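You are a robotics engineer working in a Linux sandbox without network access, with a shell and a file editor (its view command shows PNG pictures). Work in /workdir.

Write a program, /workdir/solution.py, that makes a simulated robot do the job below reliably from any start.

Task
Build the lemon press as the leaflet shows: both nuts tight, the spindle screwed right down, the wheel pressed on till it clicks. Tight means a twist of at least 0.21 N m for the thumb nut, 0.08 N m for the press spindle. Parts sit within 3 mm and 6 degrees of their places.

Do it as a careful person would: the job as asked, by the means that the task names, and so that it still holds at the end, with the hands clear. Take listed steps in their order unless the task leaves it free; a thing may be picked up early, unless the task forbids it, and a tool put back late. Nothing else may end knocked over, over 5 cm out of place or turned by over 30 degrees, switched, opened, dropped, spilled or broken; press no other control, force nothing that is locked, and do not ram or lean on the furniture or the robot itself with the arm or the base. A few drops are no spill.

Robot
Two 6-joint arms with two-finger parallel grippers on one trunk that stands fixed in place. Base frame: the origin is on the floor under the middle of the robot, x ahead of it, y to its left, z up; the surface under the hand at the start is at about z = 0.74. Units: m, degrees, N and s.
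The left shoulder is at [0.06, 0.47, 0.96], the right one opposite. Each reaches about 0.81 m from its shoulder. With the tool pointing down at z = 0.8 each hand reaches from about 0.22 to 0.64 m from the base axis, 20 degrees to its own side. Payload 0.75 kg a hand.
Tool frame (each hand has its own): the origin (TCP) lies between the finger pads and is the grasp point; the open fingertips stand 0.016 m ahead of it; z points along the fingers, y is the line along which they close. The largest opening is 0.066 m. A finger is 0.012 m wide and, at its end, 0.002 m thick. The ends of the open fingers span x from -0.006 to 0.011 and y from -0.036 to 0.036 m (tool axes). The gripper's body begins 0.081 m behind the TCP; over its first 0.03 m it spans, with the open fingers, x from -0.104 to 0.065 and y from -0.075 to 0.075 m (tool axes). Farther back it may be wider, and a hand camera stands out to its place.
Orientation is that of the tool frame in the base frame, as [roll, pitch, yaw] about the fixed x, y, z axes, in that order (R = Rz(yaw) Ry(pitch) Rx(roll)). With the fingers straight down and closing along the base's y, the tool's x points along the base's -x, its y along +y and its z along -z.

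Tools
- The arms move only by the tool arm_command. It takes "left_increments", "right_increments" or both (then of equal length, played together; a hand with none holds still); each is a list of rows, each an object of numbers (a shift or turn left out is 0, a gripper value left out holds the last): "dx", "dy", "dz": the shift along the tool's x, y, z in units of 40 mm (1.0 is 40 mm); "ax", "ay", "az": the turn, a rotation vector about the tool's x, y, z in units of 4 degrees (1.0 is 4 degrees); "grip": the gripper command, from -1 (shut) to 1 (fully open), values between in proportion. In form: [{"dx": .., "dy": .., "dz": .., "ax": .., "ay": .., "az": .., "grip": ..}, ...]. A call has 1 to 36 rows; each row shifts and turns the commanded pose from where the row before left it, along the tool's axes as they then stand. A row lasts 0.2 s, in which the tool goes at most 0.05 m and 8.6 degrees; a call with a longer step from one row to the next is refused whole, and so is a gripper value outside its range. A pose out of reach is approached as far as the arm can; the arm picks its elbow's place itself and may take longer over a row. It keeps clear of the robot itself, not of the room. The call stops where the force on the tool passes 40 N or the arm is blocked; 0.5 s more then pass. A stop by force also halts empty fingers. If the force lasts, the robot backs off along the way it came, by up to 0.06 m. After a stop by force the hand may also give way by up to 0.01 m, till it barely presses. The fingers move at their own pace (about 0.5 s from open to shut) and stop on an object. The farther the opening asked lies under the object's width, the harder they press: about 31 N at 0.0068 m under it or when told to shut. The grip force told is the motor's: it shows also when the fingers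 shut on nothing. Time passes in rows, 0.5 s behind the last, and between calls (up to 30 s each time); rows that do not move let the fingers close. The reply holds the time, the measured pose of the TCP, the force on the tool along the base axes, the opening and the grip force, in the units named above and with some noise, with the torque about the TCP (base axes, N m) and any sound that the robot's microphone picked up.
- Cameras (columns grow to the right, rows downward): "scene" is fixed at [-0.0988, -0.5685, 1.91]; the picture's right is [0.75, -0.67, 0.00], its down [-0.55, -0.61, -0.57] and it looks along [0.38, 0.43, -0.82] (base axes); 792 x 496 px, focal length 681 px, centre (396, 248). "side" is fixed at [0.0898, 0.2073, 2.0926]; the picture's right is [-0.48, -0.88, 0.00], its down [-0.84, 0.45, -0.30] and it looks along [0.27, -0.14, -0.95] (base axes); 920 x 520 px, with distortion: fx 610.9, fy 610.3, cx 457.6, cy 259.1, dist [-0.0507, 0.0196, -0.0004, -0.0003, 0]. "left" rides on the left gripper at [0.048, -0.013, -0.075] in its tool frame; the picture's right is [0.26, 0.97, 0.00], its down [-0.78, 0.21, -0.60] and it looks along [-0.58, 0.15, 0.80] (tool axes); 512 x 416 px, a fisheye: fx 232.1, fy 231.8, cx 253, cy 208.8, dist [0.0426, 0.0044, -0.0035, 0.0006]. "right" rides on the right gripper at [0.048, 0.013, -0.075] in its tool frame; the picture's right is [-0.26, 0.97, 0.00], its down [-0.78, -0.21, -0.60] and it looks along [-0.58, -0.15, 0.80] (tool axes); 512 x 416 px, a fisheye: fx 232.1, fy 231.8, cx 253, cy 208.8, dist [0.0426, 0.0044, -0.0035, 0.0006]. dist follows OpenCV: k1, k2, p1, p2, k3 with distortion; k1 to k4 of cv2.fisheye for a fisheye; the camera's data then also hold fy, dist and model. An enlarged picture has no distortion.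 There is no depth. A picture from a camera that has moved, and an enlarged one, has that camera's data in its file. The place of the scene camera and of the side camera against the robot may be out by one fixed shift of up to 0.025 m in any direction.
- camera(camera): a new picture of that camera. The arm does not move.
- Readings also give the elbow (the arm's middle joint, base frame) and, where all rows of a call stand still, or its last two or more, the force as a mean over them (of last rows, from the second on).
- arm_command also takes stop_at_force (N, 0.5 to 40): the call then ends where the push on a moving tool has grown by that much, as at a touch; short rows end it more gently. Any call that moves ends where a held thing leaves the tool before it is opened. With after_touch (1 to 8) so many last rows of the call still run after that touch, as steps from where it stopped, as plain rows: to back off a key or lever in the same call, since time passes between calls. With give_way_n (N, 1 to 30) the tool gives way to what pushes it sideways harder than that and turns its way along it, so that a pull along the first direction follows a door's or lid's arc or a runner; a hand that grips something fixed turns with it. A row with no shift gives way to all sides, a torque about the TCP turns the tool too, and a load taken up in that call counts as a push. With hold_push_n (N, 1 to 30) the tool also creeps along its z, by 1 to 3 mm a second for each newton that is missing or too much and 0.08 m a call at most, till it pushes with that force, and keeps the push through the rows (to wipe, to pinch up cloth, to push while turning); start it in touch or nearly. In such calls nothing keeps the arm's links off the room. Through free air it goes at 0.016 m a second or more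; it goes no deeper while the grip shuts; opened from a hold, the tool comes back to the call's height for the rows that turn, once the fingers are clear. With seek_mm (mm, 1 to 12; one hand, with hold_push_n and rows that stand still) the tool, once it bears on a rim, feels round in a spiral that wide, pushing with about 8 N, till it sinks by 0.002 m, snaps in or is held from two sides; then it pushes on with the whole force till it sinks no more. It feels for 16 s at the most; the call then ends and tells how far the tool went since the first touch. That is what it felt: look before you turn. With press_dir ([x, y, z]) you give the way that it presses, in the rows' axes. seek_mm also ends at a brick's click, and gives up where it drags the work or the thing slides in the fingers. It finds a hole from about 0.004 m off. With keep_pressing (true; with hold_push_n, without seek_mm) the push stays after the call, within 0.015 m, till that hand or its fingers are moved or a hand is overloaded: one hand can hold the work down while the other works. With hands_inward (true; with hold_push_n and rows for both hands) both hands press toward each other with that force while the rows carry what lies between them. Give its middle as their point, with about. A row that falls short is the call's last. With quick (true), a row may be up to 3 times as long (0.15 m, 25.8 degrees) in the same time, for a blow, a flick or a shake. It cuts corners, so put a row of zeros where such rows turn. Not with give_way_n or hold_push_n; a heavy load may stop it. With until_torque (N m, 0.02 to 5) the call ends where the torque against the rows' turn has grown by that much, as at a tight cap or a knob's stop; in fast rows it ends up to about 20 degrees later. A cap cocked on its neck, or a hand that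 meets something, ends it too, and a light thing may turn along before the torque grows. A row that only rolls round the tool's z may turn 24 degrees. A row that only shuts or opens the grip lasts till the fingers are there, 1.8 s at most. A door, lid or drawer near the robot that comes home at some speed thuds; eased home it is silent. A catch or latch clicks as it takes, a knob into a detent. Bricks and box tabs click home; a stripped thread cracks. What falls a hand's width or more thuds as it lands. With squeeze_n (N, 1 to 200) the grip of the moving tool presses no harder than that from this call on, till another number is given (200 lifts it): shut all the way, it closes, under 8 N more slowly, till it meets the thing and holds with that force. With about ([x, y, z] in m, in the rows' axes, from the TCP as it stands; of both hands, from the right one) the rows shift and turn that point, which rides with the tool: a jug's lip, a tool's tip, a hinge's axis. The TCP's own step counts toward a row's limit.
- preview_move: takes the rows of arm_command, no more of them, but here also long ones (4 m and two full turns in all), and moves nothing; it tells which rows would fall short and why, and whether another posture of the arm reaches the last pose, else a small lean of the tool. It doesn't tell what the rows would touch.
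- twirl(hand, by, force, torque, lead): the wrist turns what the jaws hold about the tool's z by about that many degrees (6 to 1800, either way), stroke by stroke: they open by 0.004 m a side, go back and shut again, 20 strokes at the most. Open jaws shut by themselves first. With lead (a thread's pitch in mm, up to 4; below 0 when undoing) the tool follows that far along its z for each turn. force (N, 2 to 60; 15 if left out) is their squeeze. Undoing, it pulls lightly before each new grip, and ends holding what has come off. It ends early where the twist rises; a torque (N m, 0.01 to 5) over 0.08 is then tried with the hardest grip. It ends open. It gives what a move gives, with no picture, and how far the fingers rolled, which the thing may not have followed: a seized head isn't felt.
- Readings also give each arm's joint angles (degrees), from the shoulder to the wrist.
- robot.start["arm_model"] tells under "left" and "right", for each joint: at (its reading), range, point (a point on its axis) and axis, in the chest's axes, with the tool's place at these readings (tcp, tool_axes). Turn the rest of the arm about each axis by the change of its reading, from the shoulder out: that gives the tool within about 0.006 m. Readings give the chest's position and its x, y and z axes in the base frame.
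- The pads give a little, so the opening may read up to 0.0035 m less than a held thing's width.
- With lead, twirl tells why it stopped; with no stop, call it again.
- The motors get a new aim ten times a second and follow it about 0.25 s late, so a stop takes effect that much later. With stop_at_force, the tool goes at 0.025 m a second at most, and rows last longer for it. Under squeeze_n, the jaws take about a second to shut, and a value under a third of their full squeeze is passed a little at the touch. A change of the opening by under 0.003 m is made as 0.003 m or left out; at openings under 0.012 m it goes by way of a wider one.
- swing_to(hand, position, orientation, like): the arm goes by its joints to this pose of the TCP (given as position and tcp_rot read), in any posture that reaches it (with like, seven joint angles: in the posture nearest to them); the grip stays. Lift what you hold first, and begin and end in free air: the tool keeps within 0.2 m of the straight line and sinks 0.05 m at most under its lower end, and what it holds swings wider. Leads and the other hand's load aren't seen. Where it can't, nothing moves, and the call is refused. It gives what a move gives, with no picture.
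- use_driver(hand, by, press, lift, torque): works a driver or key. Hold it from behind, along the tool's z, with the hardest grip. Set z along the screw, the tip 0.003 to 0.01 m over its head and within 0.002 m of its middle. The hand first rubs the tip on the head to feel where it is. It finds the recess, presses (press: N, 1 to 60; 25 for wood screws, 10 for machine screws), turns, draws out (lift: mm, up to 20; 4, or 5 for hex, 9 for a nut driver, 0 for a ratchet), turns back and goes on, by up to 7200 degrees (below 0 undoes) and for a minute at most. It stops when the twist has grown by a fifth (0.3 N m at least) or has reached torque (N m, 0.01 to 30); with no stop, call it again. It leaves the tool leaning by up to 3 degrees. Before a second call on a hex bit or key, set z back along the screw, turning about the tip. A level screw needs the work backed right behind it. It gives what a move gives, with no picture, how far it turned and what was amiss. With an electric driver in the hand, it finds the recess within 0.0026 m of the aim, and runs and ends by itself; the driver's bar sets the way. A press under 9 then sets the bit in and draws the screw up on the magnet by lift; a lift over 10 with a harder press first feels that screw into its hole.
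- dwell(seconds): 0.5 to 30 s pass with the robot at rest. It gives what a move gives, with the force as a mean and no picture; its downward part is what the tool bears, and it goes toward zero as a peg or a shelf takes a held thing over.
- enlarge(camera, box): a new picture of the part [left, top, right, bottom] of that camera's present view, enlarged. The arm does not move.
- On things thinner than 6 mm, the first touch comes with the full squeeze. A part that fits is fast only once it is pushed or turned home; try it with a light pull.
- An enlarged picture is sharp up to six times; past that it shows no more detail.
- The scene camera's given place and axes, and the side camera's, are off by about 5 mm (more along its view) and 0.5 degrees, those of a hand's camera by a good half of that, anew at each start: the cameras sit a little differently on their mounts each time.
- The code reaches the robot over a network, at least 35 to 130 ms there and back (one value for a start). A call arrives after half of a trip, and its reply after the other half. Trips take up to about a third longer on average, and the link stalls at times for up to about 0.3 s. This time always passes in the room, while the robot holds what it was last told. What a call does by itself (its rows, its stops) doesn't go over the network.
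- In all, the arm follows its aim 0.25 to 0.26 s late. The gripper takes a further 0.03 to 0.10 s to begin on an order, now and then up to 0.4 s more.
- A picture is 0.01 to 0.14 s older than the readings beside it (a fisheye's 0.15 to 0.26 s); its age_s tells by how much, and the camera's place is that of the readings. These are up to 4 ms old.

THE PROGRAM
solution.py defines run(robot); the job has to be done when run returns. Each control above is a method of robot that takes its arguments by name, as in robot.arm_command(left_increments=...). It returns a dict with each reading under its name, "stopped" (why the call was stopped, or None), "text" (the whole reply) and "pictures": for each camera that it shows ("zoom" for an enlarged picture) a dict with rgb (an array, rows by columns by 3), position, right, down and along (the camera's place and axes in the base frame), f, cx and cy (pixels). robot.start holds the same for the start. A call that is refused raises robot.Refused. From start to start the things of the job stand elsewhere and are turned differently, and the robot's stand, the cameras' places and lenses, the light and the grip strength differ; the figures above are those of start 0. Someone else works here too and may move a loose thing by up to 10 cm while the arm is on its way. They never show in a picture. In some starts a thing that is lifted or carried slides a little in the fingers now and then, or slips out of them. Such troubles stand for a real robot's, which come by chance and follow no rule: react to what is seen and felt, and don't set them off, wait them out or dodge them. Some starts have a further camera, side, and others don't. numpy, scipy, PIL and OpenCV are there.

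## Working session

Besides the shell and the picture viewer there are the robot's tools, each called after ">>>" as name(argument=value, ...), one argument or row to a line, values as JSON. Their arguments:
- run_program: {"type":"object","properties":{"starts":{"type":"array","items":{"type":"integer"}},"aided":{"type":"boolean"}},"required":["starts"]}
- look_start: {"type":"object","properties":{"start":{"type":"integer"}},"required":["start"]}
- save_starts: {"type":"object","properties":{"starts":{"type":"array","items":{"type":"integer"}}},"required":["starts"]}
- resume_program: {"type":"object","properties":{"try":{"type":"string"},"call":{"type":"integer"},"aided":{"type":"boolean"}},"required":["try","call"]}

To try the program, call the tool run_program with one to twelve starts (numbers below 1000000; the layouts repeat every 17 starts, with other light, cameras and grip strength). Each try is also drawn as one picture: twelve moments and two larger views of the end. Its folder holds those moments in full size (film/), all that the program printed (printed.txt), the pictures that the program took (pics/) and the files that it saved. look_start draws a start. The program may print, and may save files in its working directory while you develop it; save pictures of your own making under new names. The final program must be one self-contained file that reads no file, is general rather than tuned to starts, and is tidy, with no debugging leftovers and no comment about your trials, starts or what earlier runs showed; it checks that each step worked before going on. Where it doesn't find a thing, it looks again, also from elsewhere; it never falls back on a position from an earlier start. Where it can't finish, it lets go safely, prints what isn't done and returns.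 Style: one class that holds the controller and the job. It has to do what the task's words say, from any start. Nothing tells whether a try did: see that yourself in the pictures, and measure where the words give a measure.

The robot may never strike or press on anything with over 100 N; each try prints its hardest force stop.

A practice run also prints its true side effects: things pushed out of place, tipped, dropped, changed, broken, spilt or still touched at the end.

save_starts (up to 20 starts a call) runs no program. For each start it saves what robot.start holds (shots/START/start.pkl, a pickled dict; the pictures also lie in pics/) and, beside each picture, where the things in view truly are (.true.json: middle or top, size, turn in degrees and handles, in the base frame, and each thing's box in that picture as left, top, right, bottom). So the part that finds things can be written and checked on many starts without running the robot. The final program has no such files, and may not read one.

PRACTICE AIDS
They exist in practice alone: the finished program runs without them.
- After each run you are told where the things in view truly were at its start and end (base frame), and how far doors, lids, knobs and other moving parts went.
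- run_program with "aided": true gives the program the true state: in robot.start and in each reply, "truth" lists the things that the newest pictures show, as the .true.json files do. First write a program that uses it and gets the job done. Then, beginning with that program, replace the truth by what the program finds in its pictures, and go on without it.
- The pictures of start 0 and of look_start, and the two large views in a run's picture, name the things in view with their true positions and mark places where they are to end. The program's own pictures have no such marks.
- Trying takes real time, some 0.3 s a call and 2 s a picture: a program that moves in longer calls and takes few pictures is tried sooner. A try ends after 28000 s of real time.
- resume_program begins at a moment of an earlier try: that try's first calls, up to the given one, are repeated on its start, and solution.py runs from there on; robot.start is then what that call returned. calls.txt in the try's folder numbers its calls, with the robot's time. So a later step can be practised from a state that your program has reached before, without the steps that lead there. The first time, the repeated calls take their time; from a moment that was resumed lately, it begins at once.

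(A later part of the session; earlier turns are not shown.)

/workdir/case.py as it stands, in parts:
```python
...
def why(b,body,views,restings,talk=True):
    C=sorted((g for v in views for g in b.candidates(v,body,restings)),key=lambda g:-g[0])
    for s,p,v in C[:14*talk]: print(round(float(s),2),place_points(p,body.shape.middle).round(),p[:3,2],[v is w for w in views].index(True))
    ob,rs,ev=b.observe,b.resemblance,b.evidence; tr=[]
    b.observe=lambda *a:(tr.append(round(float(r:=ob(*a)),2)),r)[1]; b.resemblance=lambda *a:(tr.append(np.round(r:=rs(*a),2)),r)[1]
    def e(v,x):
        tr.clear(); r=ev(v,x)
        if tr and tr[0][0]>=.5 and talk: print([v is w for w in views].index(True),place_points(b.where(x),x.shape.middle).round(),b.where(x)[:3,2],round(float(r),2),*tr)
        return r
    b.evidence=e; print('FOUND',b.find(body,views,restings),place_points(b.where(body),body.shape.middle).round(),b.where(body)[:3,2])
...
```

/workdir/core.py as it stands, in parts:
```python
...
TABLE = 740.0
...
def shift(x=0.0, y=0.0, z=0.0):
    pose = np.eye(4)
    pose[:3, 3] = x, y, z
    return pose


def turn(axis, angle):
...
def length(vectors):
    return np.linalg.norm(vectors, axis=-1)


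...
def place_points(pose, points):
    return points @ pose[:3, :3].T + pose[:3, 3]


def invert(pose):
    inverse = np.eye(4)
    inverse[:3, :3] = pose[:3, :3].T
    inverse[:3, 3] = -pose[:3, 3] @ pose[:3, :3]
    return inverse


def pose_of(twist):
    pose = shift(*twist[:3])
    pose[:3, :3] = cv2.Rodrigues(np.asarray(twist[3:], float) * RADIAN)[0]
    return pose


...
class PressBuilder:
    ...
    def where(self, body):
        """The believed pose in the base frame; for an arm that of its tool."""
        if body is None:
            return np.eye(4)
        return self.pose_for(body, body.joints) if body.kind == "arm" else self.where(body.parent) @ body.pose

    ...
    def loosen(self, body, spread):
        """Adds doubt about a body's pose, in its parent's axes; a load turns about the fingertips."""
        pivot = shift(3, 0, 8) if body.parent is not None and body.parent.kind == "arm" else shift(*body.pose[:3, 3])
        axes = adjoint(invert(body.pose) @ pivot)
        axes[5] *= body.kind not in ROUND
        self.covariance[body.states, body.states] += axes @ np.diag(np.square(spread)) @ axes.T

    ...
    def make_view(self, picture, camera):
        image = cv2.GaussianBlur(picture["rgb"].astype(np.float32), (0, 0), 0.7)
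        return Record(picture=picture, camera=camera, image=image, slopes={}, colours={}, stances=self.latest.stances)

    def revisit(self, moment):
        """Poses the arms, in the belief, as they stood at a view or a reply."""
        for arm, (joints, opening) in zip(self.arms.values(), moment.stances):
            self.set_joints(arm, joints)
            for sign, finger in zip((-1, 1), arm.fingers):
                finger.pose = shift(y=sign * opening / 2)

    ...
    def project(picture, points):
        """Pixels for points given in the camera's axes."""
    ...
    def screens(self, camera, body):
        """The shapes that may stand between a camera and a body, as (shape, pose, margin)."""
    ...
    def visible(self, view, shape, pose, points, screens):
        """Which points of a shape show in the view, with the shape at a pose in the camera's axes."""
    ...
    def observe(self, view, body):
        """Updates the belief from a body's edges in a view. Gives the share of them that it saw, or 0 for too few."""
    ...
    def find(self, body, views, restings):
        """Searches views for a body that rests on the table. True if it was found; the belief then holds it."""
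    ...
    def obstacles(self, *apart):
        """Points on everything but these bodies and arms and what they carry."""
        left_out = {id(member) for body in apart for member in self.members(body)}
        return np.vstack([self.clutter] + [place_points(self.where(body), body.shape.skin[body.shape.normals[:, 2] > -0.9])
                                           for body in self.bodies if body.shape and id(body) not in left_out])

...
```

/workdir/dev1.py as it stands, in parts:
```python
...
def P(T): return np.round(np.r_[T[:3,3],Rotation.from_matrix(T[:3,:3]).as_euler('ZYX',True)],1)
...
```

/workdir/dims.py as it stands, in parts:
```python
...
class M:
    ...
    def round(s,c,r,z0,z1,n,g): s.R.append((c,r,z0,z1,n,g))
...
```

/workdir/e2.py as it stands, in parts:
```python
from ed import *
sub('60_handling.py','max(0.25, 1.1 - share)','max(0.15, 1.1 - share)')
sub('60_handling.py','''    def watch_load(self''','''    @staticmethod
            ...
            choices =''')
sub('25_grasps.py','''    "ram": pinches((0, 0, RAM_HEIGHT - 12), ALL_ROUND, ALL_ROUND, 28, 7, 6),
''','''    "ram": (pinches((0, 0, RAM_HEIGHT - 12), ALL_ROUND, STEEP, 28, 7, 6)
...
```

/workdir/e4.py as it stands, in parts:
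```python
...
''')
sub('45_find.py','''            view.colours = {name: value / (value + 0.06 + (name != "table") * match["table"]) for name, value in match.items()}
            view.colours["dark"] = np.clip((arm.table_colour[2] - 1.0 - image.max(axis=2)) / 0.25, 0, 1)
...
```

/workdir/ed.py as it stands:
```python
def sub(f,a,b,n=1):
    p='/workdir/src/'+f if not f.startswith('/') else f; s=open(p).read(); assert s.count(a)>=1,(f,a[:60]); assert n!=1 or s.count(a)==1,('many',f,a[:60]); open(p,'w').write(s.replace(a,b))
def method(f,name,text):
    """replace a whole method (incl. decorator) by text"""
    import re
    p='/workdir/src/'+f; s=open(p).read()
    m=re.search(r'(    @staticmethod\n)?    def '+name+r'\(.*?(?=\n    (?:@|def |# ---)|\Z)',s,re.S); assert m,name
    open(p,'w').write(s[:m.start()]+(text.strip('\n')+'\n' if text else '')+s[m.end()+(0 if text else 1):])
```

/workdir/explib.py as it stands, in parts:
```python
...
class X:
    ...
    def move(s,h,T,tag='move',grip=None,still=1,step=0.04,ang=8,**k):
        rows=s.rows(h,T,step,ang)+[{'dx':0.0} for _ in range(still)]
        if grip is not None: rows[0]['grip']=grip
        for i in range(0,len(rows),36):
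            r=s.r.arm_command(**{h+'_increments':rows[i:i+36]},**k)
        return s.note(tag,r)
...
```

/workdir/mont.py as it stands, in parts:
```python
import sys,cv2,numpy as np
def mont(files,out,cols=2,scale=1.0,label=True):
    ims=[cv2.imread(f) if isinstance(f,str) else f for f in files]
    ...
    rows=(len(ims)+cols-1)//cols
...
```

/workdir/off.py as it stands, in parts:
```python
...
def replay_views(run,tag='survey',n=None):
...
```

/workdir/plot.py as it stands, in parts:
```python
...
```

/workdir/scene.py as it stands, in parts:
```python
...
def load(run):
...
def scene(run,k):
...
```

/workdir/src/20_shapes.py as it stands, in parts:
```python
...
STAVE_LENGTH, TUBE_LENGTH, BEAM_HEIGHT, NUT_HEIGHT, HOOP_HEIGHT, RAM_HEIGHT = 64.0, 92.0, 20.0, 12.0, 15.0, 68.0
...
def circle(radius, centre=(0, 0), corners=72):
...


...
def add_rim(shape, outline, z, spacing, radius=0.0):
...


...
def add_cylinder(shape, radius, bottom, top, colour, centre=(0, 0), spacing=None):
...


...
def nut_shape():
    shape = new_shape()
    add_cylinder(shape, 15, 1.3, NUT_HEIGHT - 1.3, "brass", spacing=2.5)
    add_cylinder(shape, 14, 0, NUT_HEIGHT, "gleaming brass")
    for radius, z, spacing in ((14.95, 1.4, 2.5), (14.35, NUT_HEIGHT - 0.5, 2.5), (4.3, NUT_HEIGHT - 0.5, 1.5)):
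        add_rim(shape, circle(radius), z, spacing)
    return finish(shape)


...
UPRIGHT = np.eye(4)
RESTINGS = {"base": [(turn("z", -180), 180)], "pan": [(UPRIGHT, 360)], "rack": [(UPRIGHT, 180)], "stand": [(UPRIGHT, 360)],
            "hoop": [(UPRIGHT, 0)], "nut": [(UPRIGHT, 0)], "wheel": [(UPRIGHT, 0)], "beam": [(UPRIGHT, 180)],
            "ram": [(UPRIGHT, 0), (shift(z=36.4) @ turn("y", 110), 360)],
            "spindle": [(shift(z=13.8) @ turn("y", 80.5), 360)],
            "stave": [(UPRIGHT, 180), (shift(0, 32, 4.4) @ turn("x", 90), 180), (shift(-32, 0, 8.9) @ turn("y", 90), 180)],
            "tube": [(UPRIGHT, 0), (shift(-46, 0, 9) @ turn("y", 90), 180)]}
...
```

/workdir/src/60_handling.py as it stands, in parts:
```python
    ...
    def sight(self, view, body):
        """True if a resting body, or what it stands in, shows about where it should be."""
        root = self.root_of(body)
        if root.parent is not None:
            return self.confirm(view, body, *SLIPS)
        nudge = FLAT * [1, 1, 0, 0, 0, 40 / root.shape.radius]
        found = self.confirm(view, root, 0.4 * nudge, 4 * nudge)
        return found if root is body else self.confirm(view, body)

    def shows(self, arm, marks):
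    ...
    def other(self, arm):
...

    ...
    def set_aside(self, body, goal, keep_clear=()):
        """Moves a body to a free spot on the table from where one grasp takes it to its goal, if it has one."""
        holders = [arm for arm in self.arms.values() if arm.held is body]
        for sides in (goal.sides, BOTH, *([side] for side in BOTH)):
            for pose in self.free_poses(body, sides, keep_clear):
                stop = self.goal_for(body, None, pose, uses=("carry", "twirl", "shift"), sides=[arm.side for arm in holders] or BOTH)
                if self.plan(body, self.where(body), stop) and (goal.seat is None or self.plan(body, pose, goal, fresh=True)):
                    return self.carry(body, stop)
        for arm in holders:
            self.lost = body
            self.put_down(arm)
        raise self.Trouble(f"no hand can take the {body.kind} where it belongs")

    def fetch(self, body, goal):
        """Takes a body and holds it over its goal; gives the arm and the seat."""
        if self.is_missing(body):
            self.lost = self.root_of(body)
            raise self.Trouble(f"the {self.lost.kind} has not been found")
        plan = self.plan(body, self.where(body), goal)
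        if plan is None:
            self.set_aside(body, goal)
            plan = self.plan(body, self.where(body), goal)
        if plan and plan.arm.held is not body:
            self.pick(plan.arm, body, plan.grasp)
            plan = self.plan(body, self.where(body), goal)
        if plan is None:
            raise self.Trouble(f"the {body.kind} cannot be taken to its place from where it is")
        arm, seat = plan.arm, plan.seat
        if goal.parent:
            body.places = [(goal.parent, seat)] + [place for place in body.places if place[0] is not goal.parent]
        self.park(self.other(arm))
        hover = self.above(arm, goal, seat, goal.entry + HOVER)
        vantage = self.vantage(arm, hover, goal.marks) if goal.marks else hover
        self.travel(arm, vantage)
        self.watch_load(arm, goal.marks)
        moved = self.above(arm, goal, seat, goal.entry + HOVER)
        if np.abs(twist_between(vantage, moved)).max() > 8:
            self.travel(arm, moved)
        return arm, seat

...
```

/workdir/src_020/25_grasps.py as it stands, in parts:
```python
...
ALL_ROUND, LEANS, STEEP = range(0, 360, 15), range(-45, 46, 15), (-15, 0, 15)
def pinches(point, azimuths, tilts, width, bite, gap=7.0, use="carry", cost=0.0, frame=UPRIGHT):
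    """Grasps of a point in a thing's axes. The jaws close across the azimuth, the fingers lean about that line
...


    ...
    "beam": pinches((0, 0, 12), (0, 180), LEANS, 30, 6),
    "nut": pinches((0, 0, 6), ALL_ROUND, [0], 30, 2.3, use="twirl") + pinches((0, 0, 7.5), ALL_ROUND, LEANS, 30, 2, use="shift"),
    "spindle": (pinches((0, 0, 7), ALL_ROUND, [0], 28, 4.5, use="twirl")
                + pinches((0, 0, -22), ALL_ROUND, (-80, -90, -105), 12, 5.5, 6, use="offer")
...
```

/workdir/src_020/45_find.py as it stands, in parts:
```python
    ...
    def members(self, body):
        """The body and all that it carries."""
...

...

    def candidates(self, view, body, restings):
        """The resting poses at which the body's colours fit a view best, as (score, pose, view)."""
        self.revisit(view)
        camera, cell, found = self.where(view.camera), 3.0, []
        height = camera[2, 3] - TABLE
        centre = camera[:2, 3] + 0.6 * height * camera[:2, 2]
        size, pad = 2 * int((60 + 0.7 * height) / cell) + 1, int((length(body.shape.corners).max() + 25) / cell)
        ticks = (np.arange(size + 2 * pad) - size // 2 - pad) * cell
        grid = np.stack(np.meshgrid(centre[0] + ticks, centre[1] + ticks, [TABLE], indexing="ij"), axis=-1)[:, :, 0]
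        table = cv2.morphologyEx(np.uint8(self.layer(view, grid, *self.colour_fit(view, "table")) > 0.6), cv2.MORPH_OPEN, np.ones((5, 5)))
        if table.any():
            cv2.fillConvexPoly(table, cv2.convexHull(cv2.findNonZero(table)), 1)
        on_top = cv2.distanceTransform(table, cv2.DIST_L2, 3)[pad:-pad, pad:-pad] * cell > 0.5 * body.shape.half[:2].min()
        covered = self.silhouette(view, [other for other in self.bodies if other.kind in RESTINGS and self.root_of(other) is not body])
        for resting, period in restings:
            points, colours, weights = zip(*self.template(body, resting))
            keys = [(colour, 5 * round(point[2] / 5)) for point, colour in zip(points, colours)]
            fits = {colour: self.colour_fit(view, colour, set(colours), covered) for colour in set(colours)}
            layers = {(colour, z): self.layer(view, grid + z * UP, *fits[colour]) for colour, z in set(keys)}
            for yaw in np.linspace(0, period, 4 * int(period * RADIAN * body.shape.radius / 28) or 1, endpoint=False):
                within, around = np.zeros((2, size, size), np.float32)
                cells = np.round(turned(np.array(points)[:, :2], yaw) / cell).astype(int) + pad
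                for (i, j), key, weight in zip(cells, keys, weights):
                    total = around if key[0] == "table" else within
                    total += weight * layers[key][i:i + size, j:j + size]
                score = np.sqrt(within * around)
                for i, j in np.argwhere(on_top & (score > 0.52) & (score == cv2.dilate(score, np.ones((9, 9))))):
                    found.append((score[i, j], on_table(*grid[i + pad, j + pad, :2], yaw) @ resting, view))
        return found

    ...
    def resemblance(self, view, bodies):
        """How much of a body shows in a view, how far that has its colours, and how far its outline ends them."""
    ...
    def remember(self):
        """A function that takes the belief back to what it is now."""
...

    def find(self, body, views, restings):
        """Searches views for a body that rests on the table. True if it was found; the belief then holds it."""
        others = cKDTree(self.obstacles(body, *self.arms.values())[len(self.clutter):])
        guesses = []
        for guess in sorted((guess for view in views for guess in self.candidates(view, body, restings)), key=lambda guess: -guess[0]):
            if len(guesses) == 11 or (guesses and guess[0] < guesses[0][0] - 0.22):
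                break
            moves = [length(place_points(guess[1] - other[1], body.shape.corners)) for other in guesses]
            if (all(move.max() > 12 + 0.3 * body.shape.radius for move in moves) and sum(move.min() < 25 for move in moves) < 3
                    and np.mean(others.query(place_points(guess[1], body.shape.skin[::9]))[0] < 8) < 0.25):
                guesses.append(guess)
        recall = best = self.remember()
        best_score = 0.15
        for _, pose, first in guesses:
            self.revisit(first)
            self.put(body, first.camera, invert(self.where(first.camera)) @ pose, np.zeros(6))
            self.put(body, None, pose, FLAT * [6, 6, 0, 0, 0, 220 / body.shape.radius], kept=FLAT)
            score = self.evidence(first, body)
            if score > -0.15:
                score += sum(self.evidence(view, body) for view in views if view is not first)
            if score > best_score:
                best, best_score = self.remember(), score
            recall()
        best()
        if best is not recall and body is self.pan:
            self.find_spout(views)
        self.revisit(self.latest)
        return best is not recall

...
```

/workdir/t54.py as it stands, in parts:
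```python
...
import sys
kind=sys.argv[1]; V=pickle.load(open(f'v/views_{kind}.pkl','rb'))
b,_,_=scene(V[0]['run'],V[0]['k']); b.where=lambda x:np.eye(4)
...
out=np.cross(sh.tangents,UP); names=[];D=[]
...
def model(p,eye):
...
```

View /workdir/v/a.png

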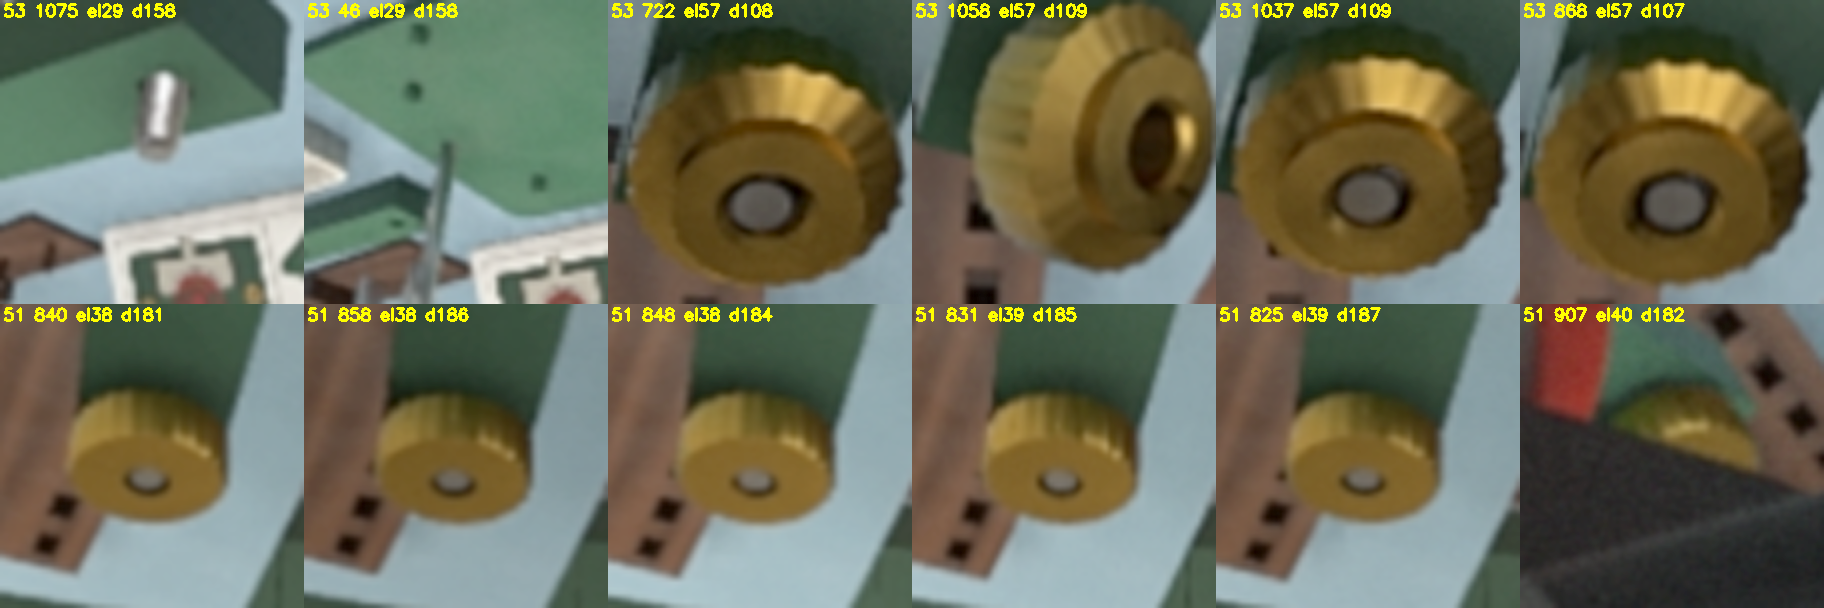

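```bash
cd /workdir && export OMP_NUM_THREADS=1 && cat t53.py; cat > t62.py <<'E'
from scene import *
V=pickle.load(open('v/views_nut.pkl','rb')); print(len(V),V[0].keys(),[sum(o['tag']==t for o in V) for t in('table','held','seat')])
E
python3 t62.py
```

```text
# collect views per kind
from scene import *
runs=done_runs(); out={}
idx=dict(pan=['fit_pan'],stave=['fit_staves'],hoop=['fit_hoop'],ram=['fit_ram'],tube=['fit_tubes'],beam=['fit_beam'],nut=['fit_nuts'],spindle=['fit_spindle'])
rng=np.random.default_rng(0)
for run in runs:
    rec,L=load(run)
    for kind,(step,) in idx.items():
        part=L.split('===== '+step)[1].split('=====')[0]
        ks=list(dict.fromkeys(int(k) for k in re.findall(r'\[(\d+)\] confirm '+kind+' -> True',part) if 'belief' in rec[int(k)]))
        if len(ks)>12: ks=sorted(rng.choice(ks,12,replace=False))
        for k in ks:
            b,v,arm=scene(run,k); tool=b.where(arm)
            cands=[x for x in b.bodies if x.kind==kind]
            body=min(cands,key=lambda x:length(place_points(invert(tool)@b.where(x),x.shape.skin[::7])-[0,0,25]).min())
            d=length(place_points(invert(tool)@b.where(body),body.shape.skin)-[3,0,10]).min()
            W=b.where(body); rel=invert(b.where(b.base))@W
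            held=arm.opening<{'pan':6,'stave':12,'hoop':15,'ram':31,'tube':21,'beam':33,'nut':33,'spindle':31}[kind] and d<9
            on_base=abs(rel[0,3])<115 and abs(rel[1,3])<83 and W[2,3]>748
            if kind=='spindle' and not held and not on_base and W[2,3]>770: continue
            tag='held' if held else 'seat' if on_base else 'table'
            if tag=='seat':
                b0=b.where(b.base)
                if measure(b,v,b.base,[1,1,1,.15,.15,.3])<.6: continue
                W=b.where(b.base)@invert(b0)@W
            cam=b.where(arm.camera); scr=[(next(i for i,x in enumerate(b.bodies) if x.shape is s),invert(cam)@T,m) for s,T,m in b.screens(arm.camera,body)]
            pic=dict(v.picture); pic['rgb']=rec[k]['pictures'][arm.side]['rgb']
            out.setdefault(kind,[]).append(dict(run=run,k=k,tag=tag,pic=pic,T=invert(cam)@W,up=W[2,:3],scr=scr,side=arm.side))
for kind in out: pickle.dump(out[kind],open(f'v/views_{kind}.pkl','wb')); print(kind,[sum(o['tag']==t for o in out[kind]) for t in('table','held','seat')])
179 dict_keys(['run', 'k', 'tag', 'pic', 'T', 'up', 'scr', 'side']) [18, 79, 82]
```

```bash
cd /workdir && export OMP_NUM_THREADS=1 && cp -r src src_021 && cat > t62.py <<'E'
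from scene import *
run='021_start53'; rec,L=load(run); out=[]
for k in [52,54,60,62,64,73,556,558,566,568,570,572,578,586,638,655,678,722,868]:
    b,v,arm=scene(run,k); tool=b.where(arm); body=b.nuts[0]; W=b.where(body)
    tag='table' if k in(52,54,73,556,558) else 'seat' if k>580 else 'held'
    if tag=='seat': W=W.copy(); W[2,3]=(b.where(b.base)@shift(-93,0,123.8))[2,3]
    cam=b.where(arm.camera); scr=[(next(i for i,x in enumerate(b.bodies) if x.shape is s),invert(cam)@T,m) for s,T,m in b.screens(arm.camera,body)]
    pic=dict(v.picture); pic['rgb']=rec[k]['pictures'][arm.side]['rgb']; W=W@shift(z=12)@turn('y',180)
    out.append(dict(run=run,k=k,tag=tag,pic=pic,T=invert(cam)@W,up=W[2,:3],scr=scr,side=arm.side))
pickle.dump(out,open('v/views_nutdown.pkl','wb'))
E
python3 t62.py && python3 - <<'E'
from ed import *
sub('20_shapes.py','''    add_cylinder(shape, 15, 1.3, NUT_HEIGHT - 1.3, "brass", spacing=2.5)
    add_cylinder(shape, 14, 0, NUT_HEIGHT, "gleaming brass")
    for radius, z, spacing in ((14.95, 1.4, 2.5), (14.35, NUT_HEIGHT - 0.5, 2.5), (4.3, NUT_HEIGHT - 0.5, 1.5)):
''','''    add_cylinder(shape, 15, 4.0, NUT_HEIGHT - 1.3, "brass", spacing=2.5)
    add_cylinder(shape, 14, 4.0, NUT_HEIGHT, "gleaming brass")
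    add_cylinder(shape, 9, 0, 4.0, "gleaming brass")
    for radius, z, spacing in ((14.95, 4.0, 2.5), (14.35, NUT_HEIGHT - 0.5, 2.5), (4.3, NUT_HEIGHT - 0.5, 1.5), (9.0, 0.1, 2), (4.3, 0.0, 1.5)):
''')
E
cat > t63.py <<'E'
import re
s=open('t54.py').read()
s=s.replace("kind=sys.argv[1]; V=pickle.load(open(f'v/views_{kind}.pkl','rb'))","kind='nut'; V=sum((pickle.load(open(f'v/views_{k}.pkl','rb'))[::3 if k=='nut' else 1] for k in sys.argv[1:]),[])")
s+='''
ims=[]
for o in V[::max(1,len(V)//18)][:18]:
    T=o['T']@pose_of(o['x']); eye=invert(T)[:3,3]; P=model(p,eye); v=b.make_view(o['pic'],None); ok=b.visible(v,sh,T,model(0*p,eye),o['scr'])
    u=b.project(v.picture,place_points(T,np.array([[0,0,6.]])))[0].round()
    c=cv2.resize(cv2.getRectSubPix(v.picture['rgb'][...,::-1].copy(),(81,81),tuple(map(float,u))),None,fx=4,fy=4,interpolation=cv2.INTER_CUBIC); c=np.clip(255*(c/255.)**.75,0,255).astype(np.uint8)
    for q in (b.project(v.picture,place_points(T,P[ok]))-u+40.5)*4-.5: cv2.circle(c,(int(q[0]*16),int(q[1]*16)),16,(255,0,255),-1,cv2.LINE_AA,4)
    ims.append(c)
mont(ims,'v/a.png',6,1)
'''
exec(s)
E
python3 t63.py nut; python3 t63.py nutdown
```

```text
   table+0.33 held+1.25 seat-0.64 ['272:0.54', '978:0.37', '2126:0.71']
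   table+0.42 held+0.56 seat-1.15 ['273:0.61', '973:0.80', '2113:0.82']
nut bar15-0.01 r(14.9@4.0)+0.06 z-1.02? r(14.3@11.5)-0.19 z+0.69? r(4.3@11.5)+0.00? z+0.00? r(9.0@0.1)+0.00? z+0.00? r(4.3@0.0)+0.00? z+0.00?
   table+0.50 held+0.62 seat+0.67 ['90:0.42', '648:0.26', '233:0.35', '532:0.27', '342:0.29']
   table-0.00 held+0.71 seat+0.31 ['90:0.62', '650:0.56', '235:0.55', '532:0.31', '342:0.40']
nut bar15-0.17 r(14.9@4.0)-0.01 z-0.71? r(14.3@11.5)+0.11 z-0.09? r(4.3@11.5)+0.00? z+0.00? r(9.0@0.1)+0.35 z+0.53? r(4.3@0.0)+0.23 z-0.02?
```

View /workdir/v/a.png

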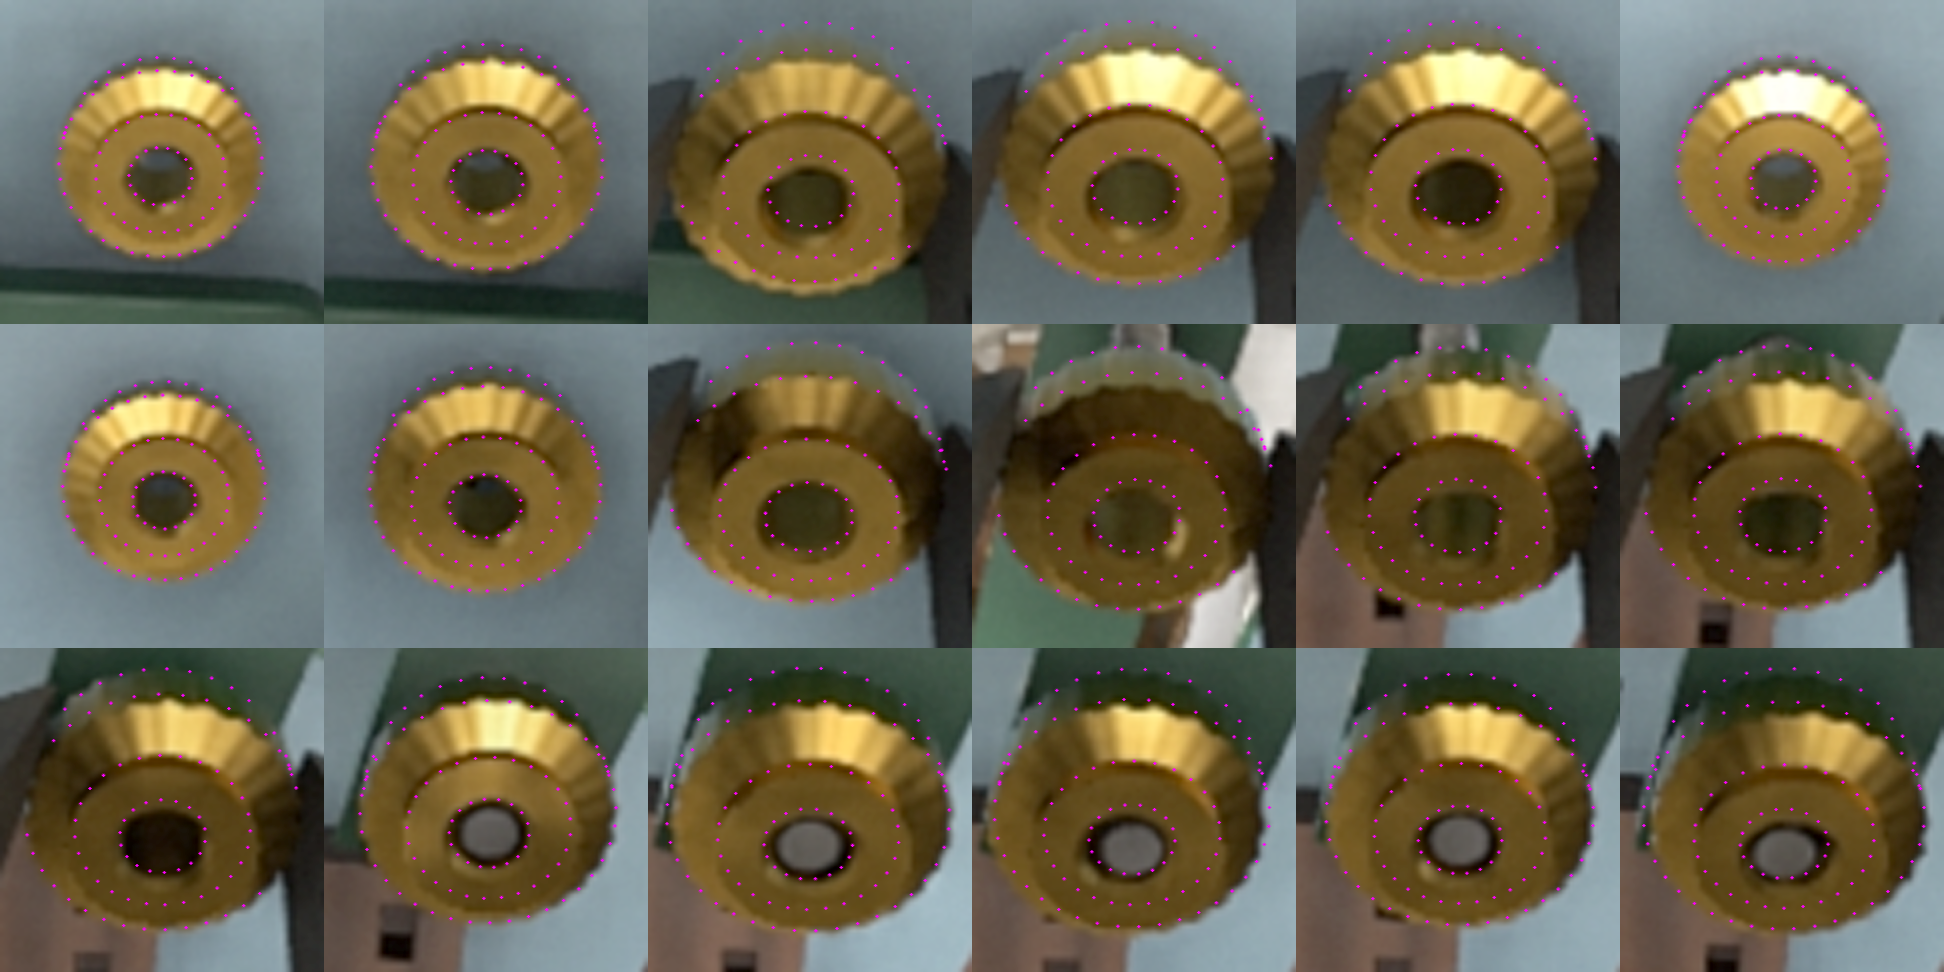

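```bash
cd /workdir && export OMP_NUM_THREADS=1 && python3 - <<'E'
from ed import *
sub('20_shapes.py','''    add_cylinder(shape, 15, 4.0, NUT_HEIGHT - 1.3, "brass", spacing=2.5)
    add_cylinder(shape, 14, 4.0, NUT_HEIGHT, "gleaming brass")
    add_cylinder(shape, 9, 0, 4.0, "gleaming brass")
    for radius, z, spacing in ((14.95, 4.0, 2.5), (14.35, NUT_HEIGHT - 0.5, 2.5), (4.3, NUT_HEIGHT - 0.5, 1.5), (9.0, 0.1, 2), (4.3, 0.0, 1.5)):
''','''    add_cylinder(shape, 15, 4.0, NUT_HEIGHT - 1.3, "brass", spacing=2.5)
    add_cylinder(shape, 14, 4.0, NUT_HEIGHT, "gleaming brass")
    add_cylinder(shape, 9, -1.5, 4.0, "gleaming brass")
    for radius, z, spacing in ((14.95, 4.0, 2.5), (14.35, NUT_HEIGHT - 0.5, 2.5), (4.3, NUT_HEIGHT - 0.5, 1.5), (9.0, -1.5, 2), (9.3, 0.3, 2), (4.5, -1.4, 1.5)):
''')
E
sed -i 's|^exec(s)|s=s.replace("/.4\\*\\*2; g=-p/.4\\*\\*2","/1.5**2; g=-p/1.5**2").replace("[3,2,1.5,1.5,1.2,1.2,1.2]","[3,2,1.5,1.5,1.2,1.2,1.2,1.2,1.2,1.2]").replace("in(1,6)","in(1,9)"); exec(s)|' t63.py; sed -i 's|/.4\\\*\\\*2; g=-p/.4\\\*\\\*2|/.4**2; g=-p/.4**2|' t63.py; tail -1 t63.py;  python3 t63.py nut; python3 t63.py nutdown
```

```text
s=s.replace("/.4**2; g=-p/.4**2","/1.5**2; g=-p/1.5**2").replace("[3,2,1.5,1.5,1.2,1.2,1.2]","[3,2,1.5,1.5,1.2,1.2,1.2,1.2,1.2,1.2]").replace("in(1,6)","in(1,9)"); exec(s)
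   table+0.33 held+1.25 seat-0.64 ['272:0.54', '978:0.37', '2126:0.71']
   table+0.45 held+0.68 seat-1.09 ['273:0.61', '973:0.83', '2112:0.83']
nut bar15+0.06 r(14.9@4.0)+0.08 z-1.71? r(14.3@11.5)-0.16 z+0.29? r(4.3@11.5)+0.00? z+0.00? r(9.0@-1.5)+0.00? z+0.00? r(9.3@0.3)+0.00? z+0.00? r(4.5@-1.4)+0.00? z+0.00?
   table+0.51 held+1.55 seat+1.29 ['90:0.40', '651:0.27', '232:0.34', '532:0.21', '435:0.33', '361:0.57']
   table+0.16 held+0.21 seat-0.04 ['90:0.59', '648:0.87', '238:0.66', '532:0.69', '423:0.57', '361:0.77']
nut bar15-0.40 r(14.9@4.0)-0.22 z-1.82? r(14.3@11.5)-0.03 z-0.23? r(4.3@11.5)+0.00? z+0.00? r(9.0@-1.5)+0.94 z-1.26? r(9.3@0.3)+0.92 z-0.57? r(4.5@-1.4)+0.02 z+0.24?
```

View /workdir/v/a.png

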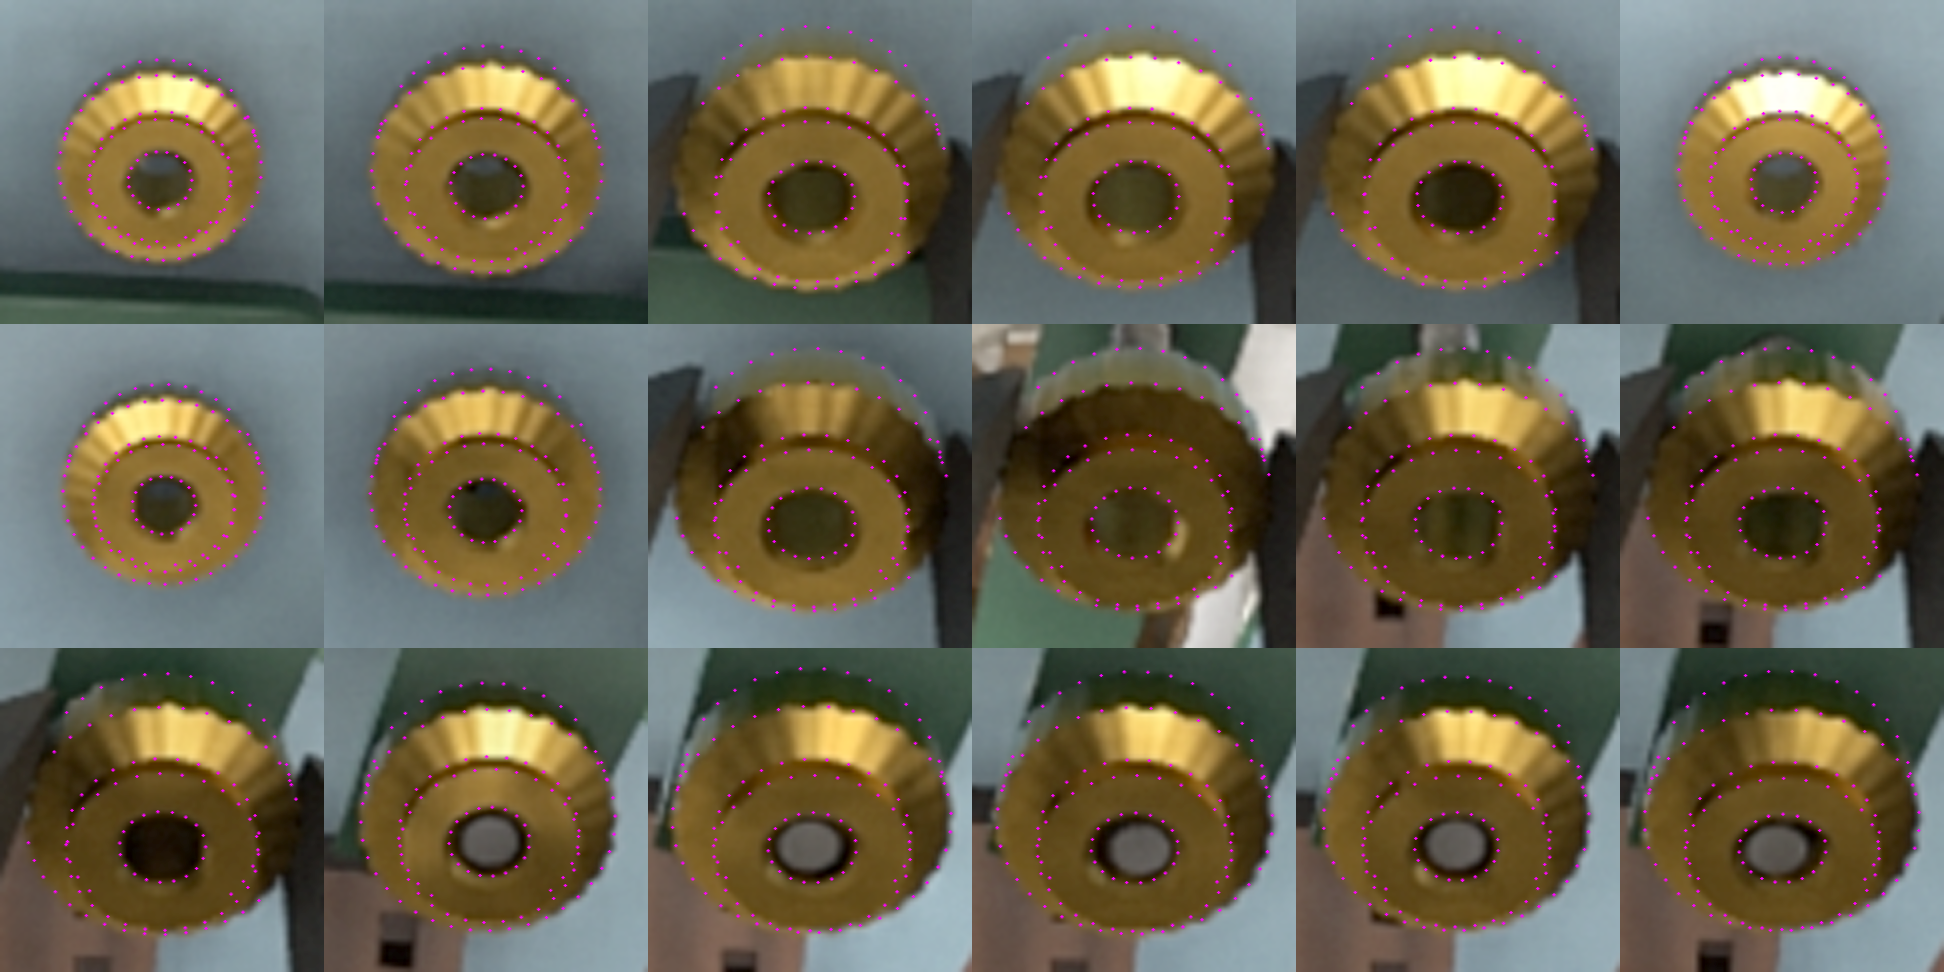

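```bash
cd /workdir && export OMP_NUM_THREADS=1 && cp src_021/20_shapes.py src/20_shapes.py && cat > t64.py <<'E'
from off import *
import sys
np.set_printoptions(precision=2,suppress=True,linewidth=200)
for run in sys.argv[1:]:
    b,views=replay_views(run)
    for view in views[::2]:
        b.revisit(view)
        for f in view.camera.parent.fingers: b.observe(view,f)
    for body in [x for x in b.bodies if x.kind in RESTINGS and x.parent is None]:
        if body.kind!='nut': b.find(body,views,RESTINGS[body.kind][:1])
    out=[]
    for nut in b.nuts:
        if not b.find(nut,views,RESTINGS['nut'][:1]): continue
        b.loosen(nut,[3,3,3,0,0,0]); n=0
        for rep in range(2):
            for v in views:
                b.revisit(v)
                if length(b.where(nut)[:3,3]-b.where(v.camera)[:3,3])<380: n+=b.observe(v,nut)>0
        out.append((round(b.where(nut)[2,3]-TABLE,2),n))
    print(run,out,flush=True)
E
python3 t64.py 021_start5{1,2,3,4,6,7} 021_start6{0,3}
```

```text
021_start51 [(np.float64(-0.87), np.int64(10)), (np.float64(-2.78), np.int64(8))]
021_start52 [(np.float64(-2.31), np.int64(10)), (np.float64(-1.05), np.int64(8))]
021_start53 [(np.float64(-1.1), np.int64(10)), (np.float64(-2.19), np.int64(8))]
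021_start54 [(np.float64(-1.25), np.int64(8)), (np.float64(-0.87), np.int64(6))]
021_start56 [(np.float64(-0.76), np.int64(8)), (np.float64(-1.54), np.int64(10))]
021_start57 [(np.float64(-0.95), np.int64(8)), (np.float64(-1.03), np.int64(8))]
021_start60 [(np.float64(-0.94), np.int64(8)), (np.float64(-0.54), np.int64(8))]
021_start63 [(np.float64(-0.14), np.int64(10)), (np.float64(-0.49), np.int64(10))]
```

```bash
cd /workdir && export OMP_NUM_THREADS=1 && grep -n "RISE\|RELEASE\|HOVER\|STAND_OFF\|SLIPS\|SEAT_DOUBTS\|PECKS" src/10_geometry.py src/30_belief.py; python3 - <<'E'
from ed import *
sub('20_shapes.py','''    add_cylinder(shape, 14, 0, NUT_HEIGHT, "gleaming brass")
    for radius, z, spacing in ((14.95, 1.4, 2.5), (14.35, NUT_HEIGHT - 0.5, 2.5), (4.3, NUT_HEIGHT - 0.5, 1.5)):
        add_rim(shape, circle(radius), z, spacing)
''','''    add_cylinder(shape, 14, 1.3, NUT_HEIGHT, "gleaming brass")
    add_cylinder(shape, 9.5, 0, 1.3, "gleaming brass")
    for radius, z, spacing in ((14.95, 1.4, 2.5), (14.35, NUT_HEIGHT - 0.5, 2.5), (4.3, NUT_HEIGHT - 0.5, 1.5),
                               (10.3, -1.1, 3), (10.0, -3.6, 3), (4.5, -2.0, 1.5)):
        add_rim(shape, circle(radius), z, spacing)
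''')
sub('20_shapes.py','''            "hoop": [(UPRIGHT, 0)], "nut": [(UPRIGHT, 0)], "wheel": [(UPRIGHT, 0)], "beam": [(UPRIGHT, 180)],
''','''            "hoop": [(UPRIGHT, 0)], "wheel": [(UPRIGHT, 0)], "beam": [(UPRIGHT, 180)],
            "nut": [(UPRIGHT, 0), (shift(z=11.2) @ turn("y", 180), 0), (shift(-6, 0, 14.9) @ turn("y", 90), 360)],
''')
sub('25_grasps.py','''    "nut": pinches((0, 0, 6), ALL_ROUND, [0], 30, 2.3, use="twirl") + pinches((0, 0, 7.5), ALL_ROUND, LEANS, 30, 2, use="shift"),
''','''    "nut": (pinches((0, 0, 6), ALL_ROUND, [0], 30, 2.3, use="twirl")
            + pinches((0, 0, 7.5), ALL_ROUND, (*LEANS, -50, 50), 30, 1.5, use="shift")
            + pinches((0, 0, 4.2), ALL_ROUND, (130, 150, 180, 210, 230), 30, 1.0, use="shift")),
''')
sub('45_find.py','''    def find(self, body, views, restings):
        """Searches views for a body that rests on the table. True if it was found; the belief then holds it."""
        others = cKDTree(self.obstacles(body, *self.arms.values())[len(self.clutter):])
        guesses = []
        for guess in sorted((guess for view in views for guess in self.candidates(view, body, restings)), key=lambda guess: -guess[0]):
            if len(guesses) == 11 or (guesses and guess[0] < guesses[0][0] - 0.22):
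                break
            moves = [length(place_points(guess[1] - other[1], body.shape.corners)) for other in guesses]
            if (all(move.max() > 12 + 0.3 * body.shape.radius for move in moves) and sum(move.min() < 25 for move in moves) < 3
                    and np.mean(others.query(place_points(guess[1], body.shape.skin[::9]))[0] < 8) < 0.25):
                guesses.append(guess)
        recall = best = self.remember()
        best_score = 0.15
        for _, pose, first in guesses:
''','''    def guesses(self, body, views, resting, period):
        """The likeliest distinct poses of a body that rests in one way, as (score, pose, view)."""
        others = cKDTree(self.obstacles(body, *self.arms.values())[len(self.clutter):])
        ranked = sorted((guess for view in views for guess in self.candidates(view, body, resting, period)), key=lambda guess: -guess[0])
        recall, found = self.remember(), []
        for score, pose, view in ranked:
            if len(found) == 40 or score < ranked[0][0] - 0.22:
                break
            moves = [length(place_points(pose - other[1], body.shape.corners)) for other in found]
            if (all(move.max() > 12 + 0.3 * body.shape.radius for move in moves) and sum(move.min() < 25 for move in moves) < 3
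                    and np.mean(others.query(place_points(pose, body.shape.skin[::9]))[0] < 8) < 0.25):
                self.revisit(view)
                body.parent, body.pose = None, pose
                found.append((2 * score + sum(self.resemblance(view, self.members(body))[1:]), pose, view))
        recall()
        return sorted(found, key=lambda guess: -guess[0])[:10]

    def find(self, body, views, restings):
        """Searches views for a body that rests on the table. True if it was found; the belief then holds it."""
        guesses = [guess for resting in restings for guess in self.guesses(body, views, *resting)]
        recall = best = self.remember()
        best_score = 0.15
        for _, pose, first in guesses:
''')
sub('45_find.py','''    def candidates(self, view, body, restings):
        """The resting poses at which the body's colours fit a view best, as (score, pose, view)."""''','''    def candidates(self, view, body, resting, period):
        """The poses of a resting body at which its colours fit a view best, as (score, pose, view)."""''')
s=open('src/45_find.py').read()
a=s.index('        for resting, period in restings:\n            points, colours, weights'); e=s.index('        return found\n',a)
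blk=s[a:e].split('\n')[1:]
s=s[:a]+'\n'.join(l[4:] for l in blk)+s[e:]
open('src/45_find.py','w').write(s)
sub('60_handling.py','''        """Moves a body to a free spot on the table from where one grasp takes it to its goal, if it has one."""
        holders = [arm for arm in self.arms.values() if arm.held is body]
''','''        """Moves a body to a free spot on the table from where one grasp takes it to its goal, if it has one.
        A body that lies upside down is first stood on its side."""
        holders = [arm for arm in self.arms.values() if arm.held is body]
''')
sub('60_handling.py','''                if self.plan(body, self.where(body), stop) and (goal.seat is None or self.plan(body, pose, goal, fresh=True)):
''','''                if self.plan(body, self.where(body), stop) and (goal.seat is None or self.where(body)[2, 2] < -0.7 < pose[2, 2]
                                                                or self.plan(body, pose, goal, fresh=True)):
''')
sub('60_handling.py','''        if plan is None:
            self.set_aside(body, goal)
            plan = self.plan(body, self.where(body), goal)
''','''        for _ in range(2):
            if plan is None:
                self.set_aside(body, goal)
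                plan = self.plan(body, self.where(body), goal)
''')
E
sed -i 's/b.candidates(v,body,restings)/sum((b.candidates(v,body,*r) for r in restings),[])/' case.py; sed -n '/def candidates/,/return found/p' src/45_find.py | tail -18; time python3 case.py -q cases/021*.pkl; sed -n '/def put(/,/def is_missing/p' src/30_belief.py
```

```text
src/30_belief.py:10:SLIPS = [0.5, 0.1, 0.5, 0.6, 0.8, 0.4], [1.5, 0.3, 1.5, 1.8, 2.4, 1.2], [4, 0.3, 8, 1.5, 4, 1], [3, 0.5, 3, 4, 12, 3]
src/30_belief.py:11:SEAT_DOUBTS = [0.7, 0.7, 2, 1.5, 1.5, 1], [3, 3, 6, 5, 5, 5]
src/30_belief.py:15:STAND_OFF, RISE, HOVER, RELEASE, STROKE = 40.0, 20.0, 22.0, 5.0, 290.0
src/30_belief.py:17:PECKS = [(0, 0), (0, 0), (1.2, 0), (-0.6, 1), (-0.6, -1), (-2, 0), (1, 1.7), (1, -1.7)]
src/30_belief.py:55:        body = Record(kind=kind, shape=shape or self.shapes.get(kind), parent=parent, pose=pose, rise=RISE, last_seen=None,
        if table.any():
            cv2.fillConvexPoly(table, cv2.convexHull(cv2.findNonZero(table)), 1)
        on_top = cv2.distanceTransform(table, cv2.DIST_L2, 3)[pad:-pad, pad:-pad] * cell > 0.5 * body.shape.half[:2].min()
        covered = self.silhouette(view, [other for other in self.bodies if other.kind in RESTINGS and self.root_of(other) is not body])
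        points, colours, weights = zip(*self.template(body, resting))
        keys = [(colour, 5 * round(point[2] / 5)) for point, colour in zip(points, colours)]
        fits = {colour: self.colour_fit(view, colour, set(colours), covered) for colour in set(colours)}
        layers = {(colour, z): self.layer(view, grid + z * UP, *fits[colour]) for colour, z in set(keys)}
        for yaw in np.linspace(0, period, 4 * int(period * RADIAN * body.shape.radius / 28) or 1, endpoint=False):
            within, around = np.zeros((2, size, size), np.float32)
            cells = np.round(turned(np.array(points)[:, :2], yaw) / cell).astype(int) + pad
            for (i, j), key, weight in zip(cells, keys, weights):
                total = around if key[0] == "table" else within
                total += weight * layers[key][i:i + size, j:j + size]
            score = np.sqrt(within * around)
            for i, j in np.argwhere(on_top & (score > 0.52) & (score == cv2.dilate(score, np.ones((9, 9))))):
                found.append((score[i, j], on_table(*grid[i + pad, j + pad, :2], yaw) @ resting, view))
        return found
cases/021_start52_nut_52.pkl
FOUND True [456. 485. 746.] [0. 0. 1.]
cases/021_start53_nut_50.pkl
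FOUND True [378. 151. 745.] [ 0. -0. -1.]
cases/021_start60_beam_496.pkl
FOUND True [ 488. -142.  750.] [0. 0. 1.]
cases/021_start67_tube_480.pkl
FOUND False [    0.     0. -4954.] [0. 0. 1.]
cases/021_start67_tube_511.pkl
FOUND True [ 390. -290.  749.] [-0.88  0.48  0.  ]
cases/021_start67_tube_537.pkl
FOUND True [ 391. -289.  749.] [-0.88  0.48  0.  ]
    def put(self, body, parent, pose, spread, kept=np.zeros(6)):
        """Gives a body a new parent and pose. Kept and spread, both in the parent's axes, tell which of its
        former errors stay with it and how large the new ones are."""
        axes = np.kron(np.eye(2), pose[:3, :3])
        former = self.relative_sensitivity(body, parent)
        change = np.eye(len(self.covariance))
        change[body.states] = axes.T @ np.diag(kept) @ axes @ former
        self.covariance = change @ self.covariance @ change.T
        body.parent, body.pose = parent, pose
        self.loosen(body, spread)

    def loosen(self, body, spread):
        """Adds doubt about a body's pose, in its parent's axes; a load turns about the fingertips."""
        pivot = shift(3, 0, 8) if body.parent is not None and body.parent.kind == "arm" else shift(*body.pose[:3, 3])
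        axes = adjoint(invert(body.pose) @ pivot)
        axes[5] *= body.kind not in ROUND
        self.covariance[body.states, body.states] += axes @ np.diag(np.square(spread)) @ axes.T

    def note(self, reply):
        """Takes over the readings of a reply."""
        self.latest = Record(stances=[], heard=str(reply.get("heard", "")))
        for side, arm in self.arms.items():
            pose = shift(*np.multiply(reply[side + "_position"], 1000))
            pose[:3, :3] = Rotation.from_euler("xyz", reply[side + "_tcp_rot"], degrees=True).as_matrix()
            joints = solve_joints(side, pose)
            if joints is None:
                joints = np.delete(reply[side + "_joint angles"], 2)
            if arm.aim is None or reply.get("stopped"):
                arm.aim, arm.aim_known = joints, False
            arm.opening, arm.grip_force = reply[side + "_grip_width"] * 1000, reply[side + "_grip_force"]
            self.latest.stances.append((joints, arm.opening))
        self.revisit(self.latest)
        return reply

    def set_joints(self, arm, joints):
        """What is known of the joints' play fades as they move."""
        kept = np.full(6, np.exp(-np.abs(joints - arm.joints).max() / 15))
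        play = np.arange(6, 12) + arm.states.start
        arm.joints = joints
        arm.errors[6:] *= kept
        self.covariance[play] *= kept[:, None]
        self.covariance[:, play] *= kept
        self.covariance[play, play] += (1 - kept ** 2) * PLAY ** 2

real	0m41.061s
user	0m40.506s
sys	0m0.391s
```

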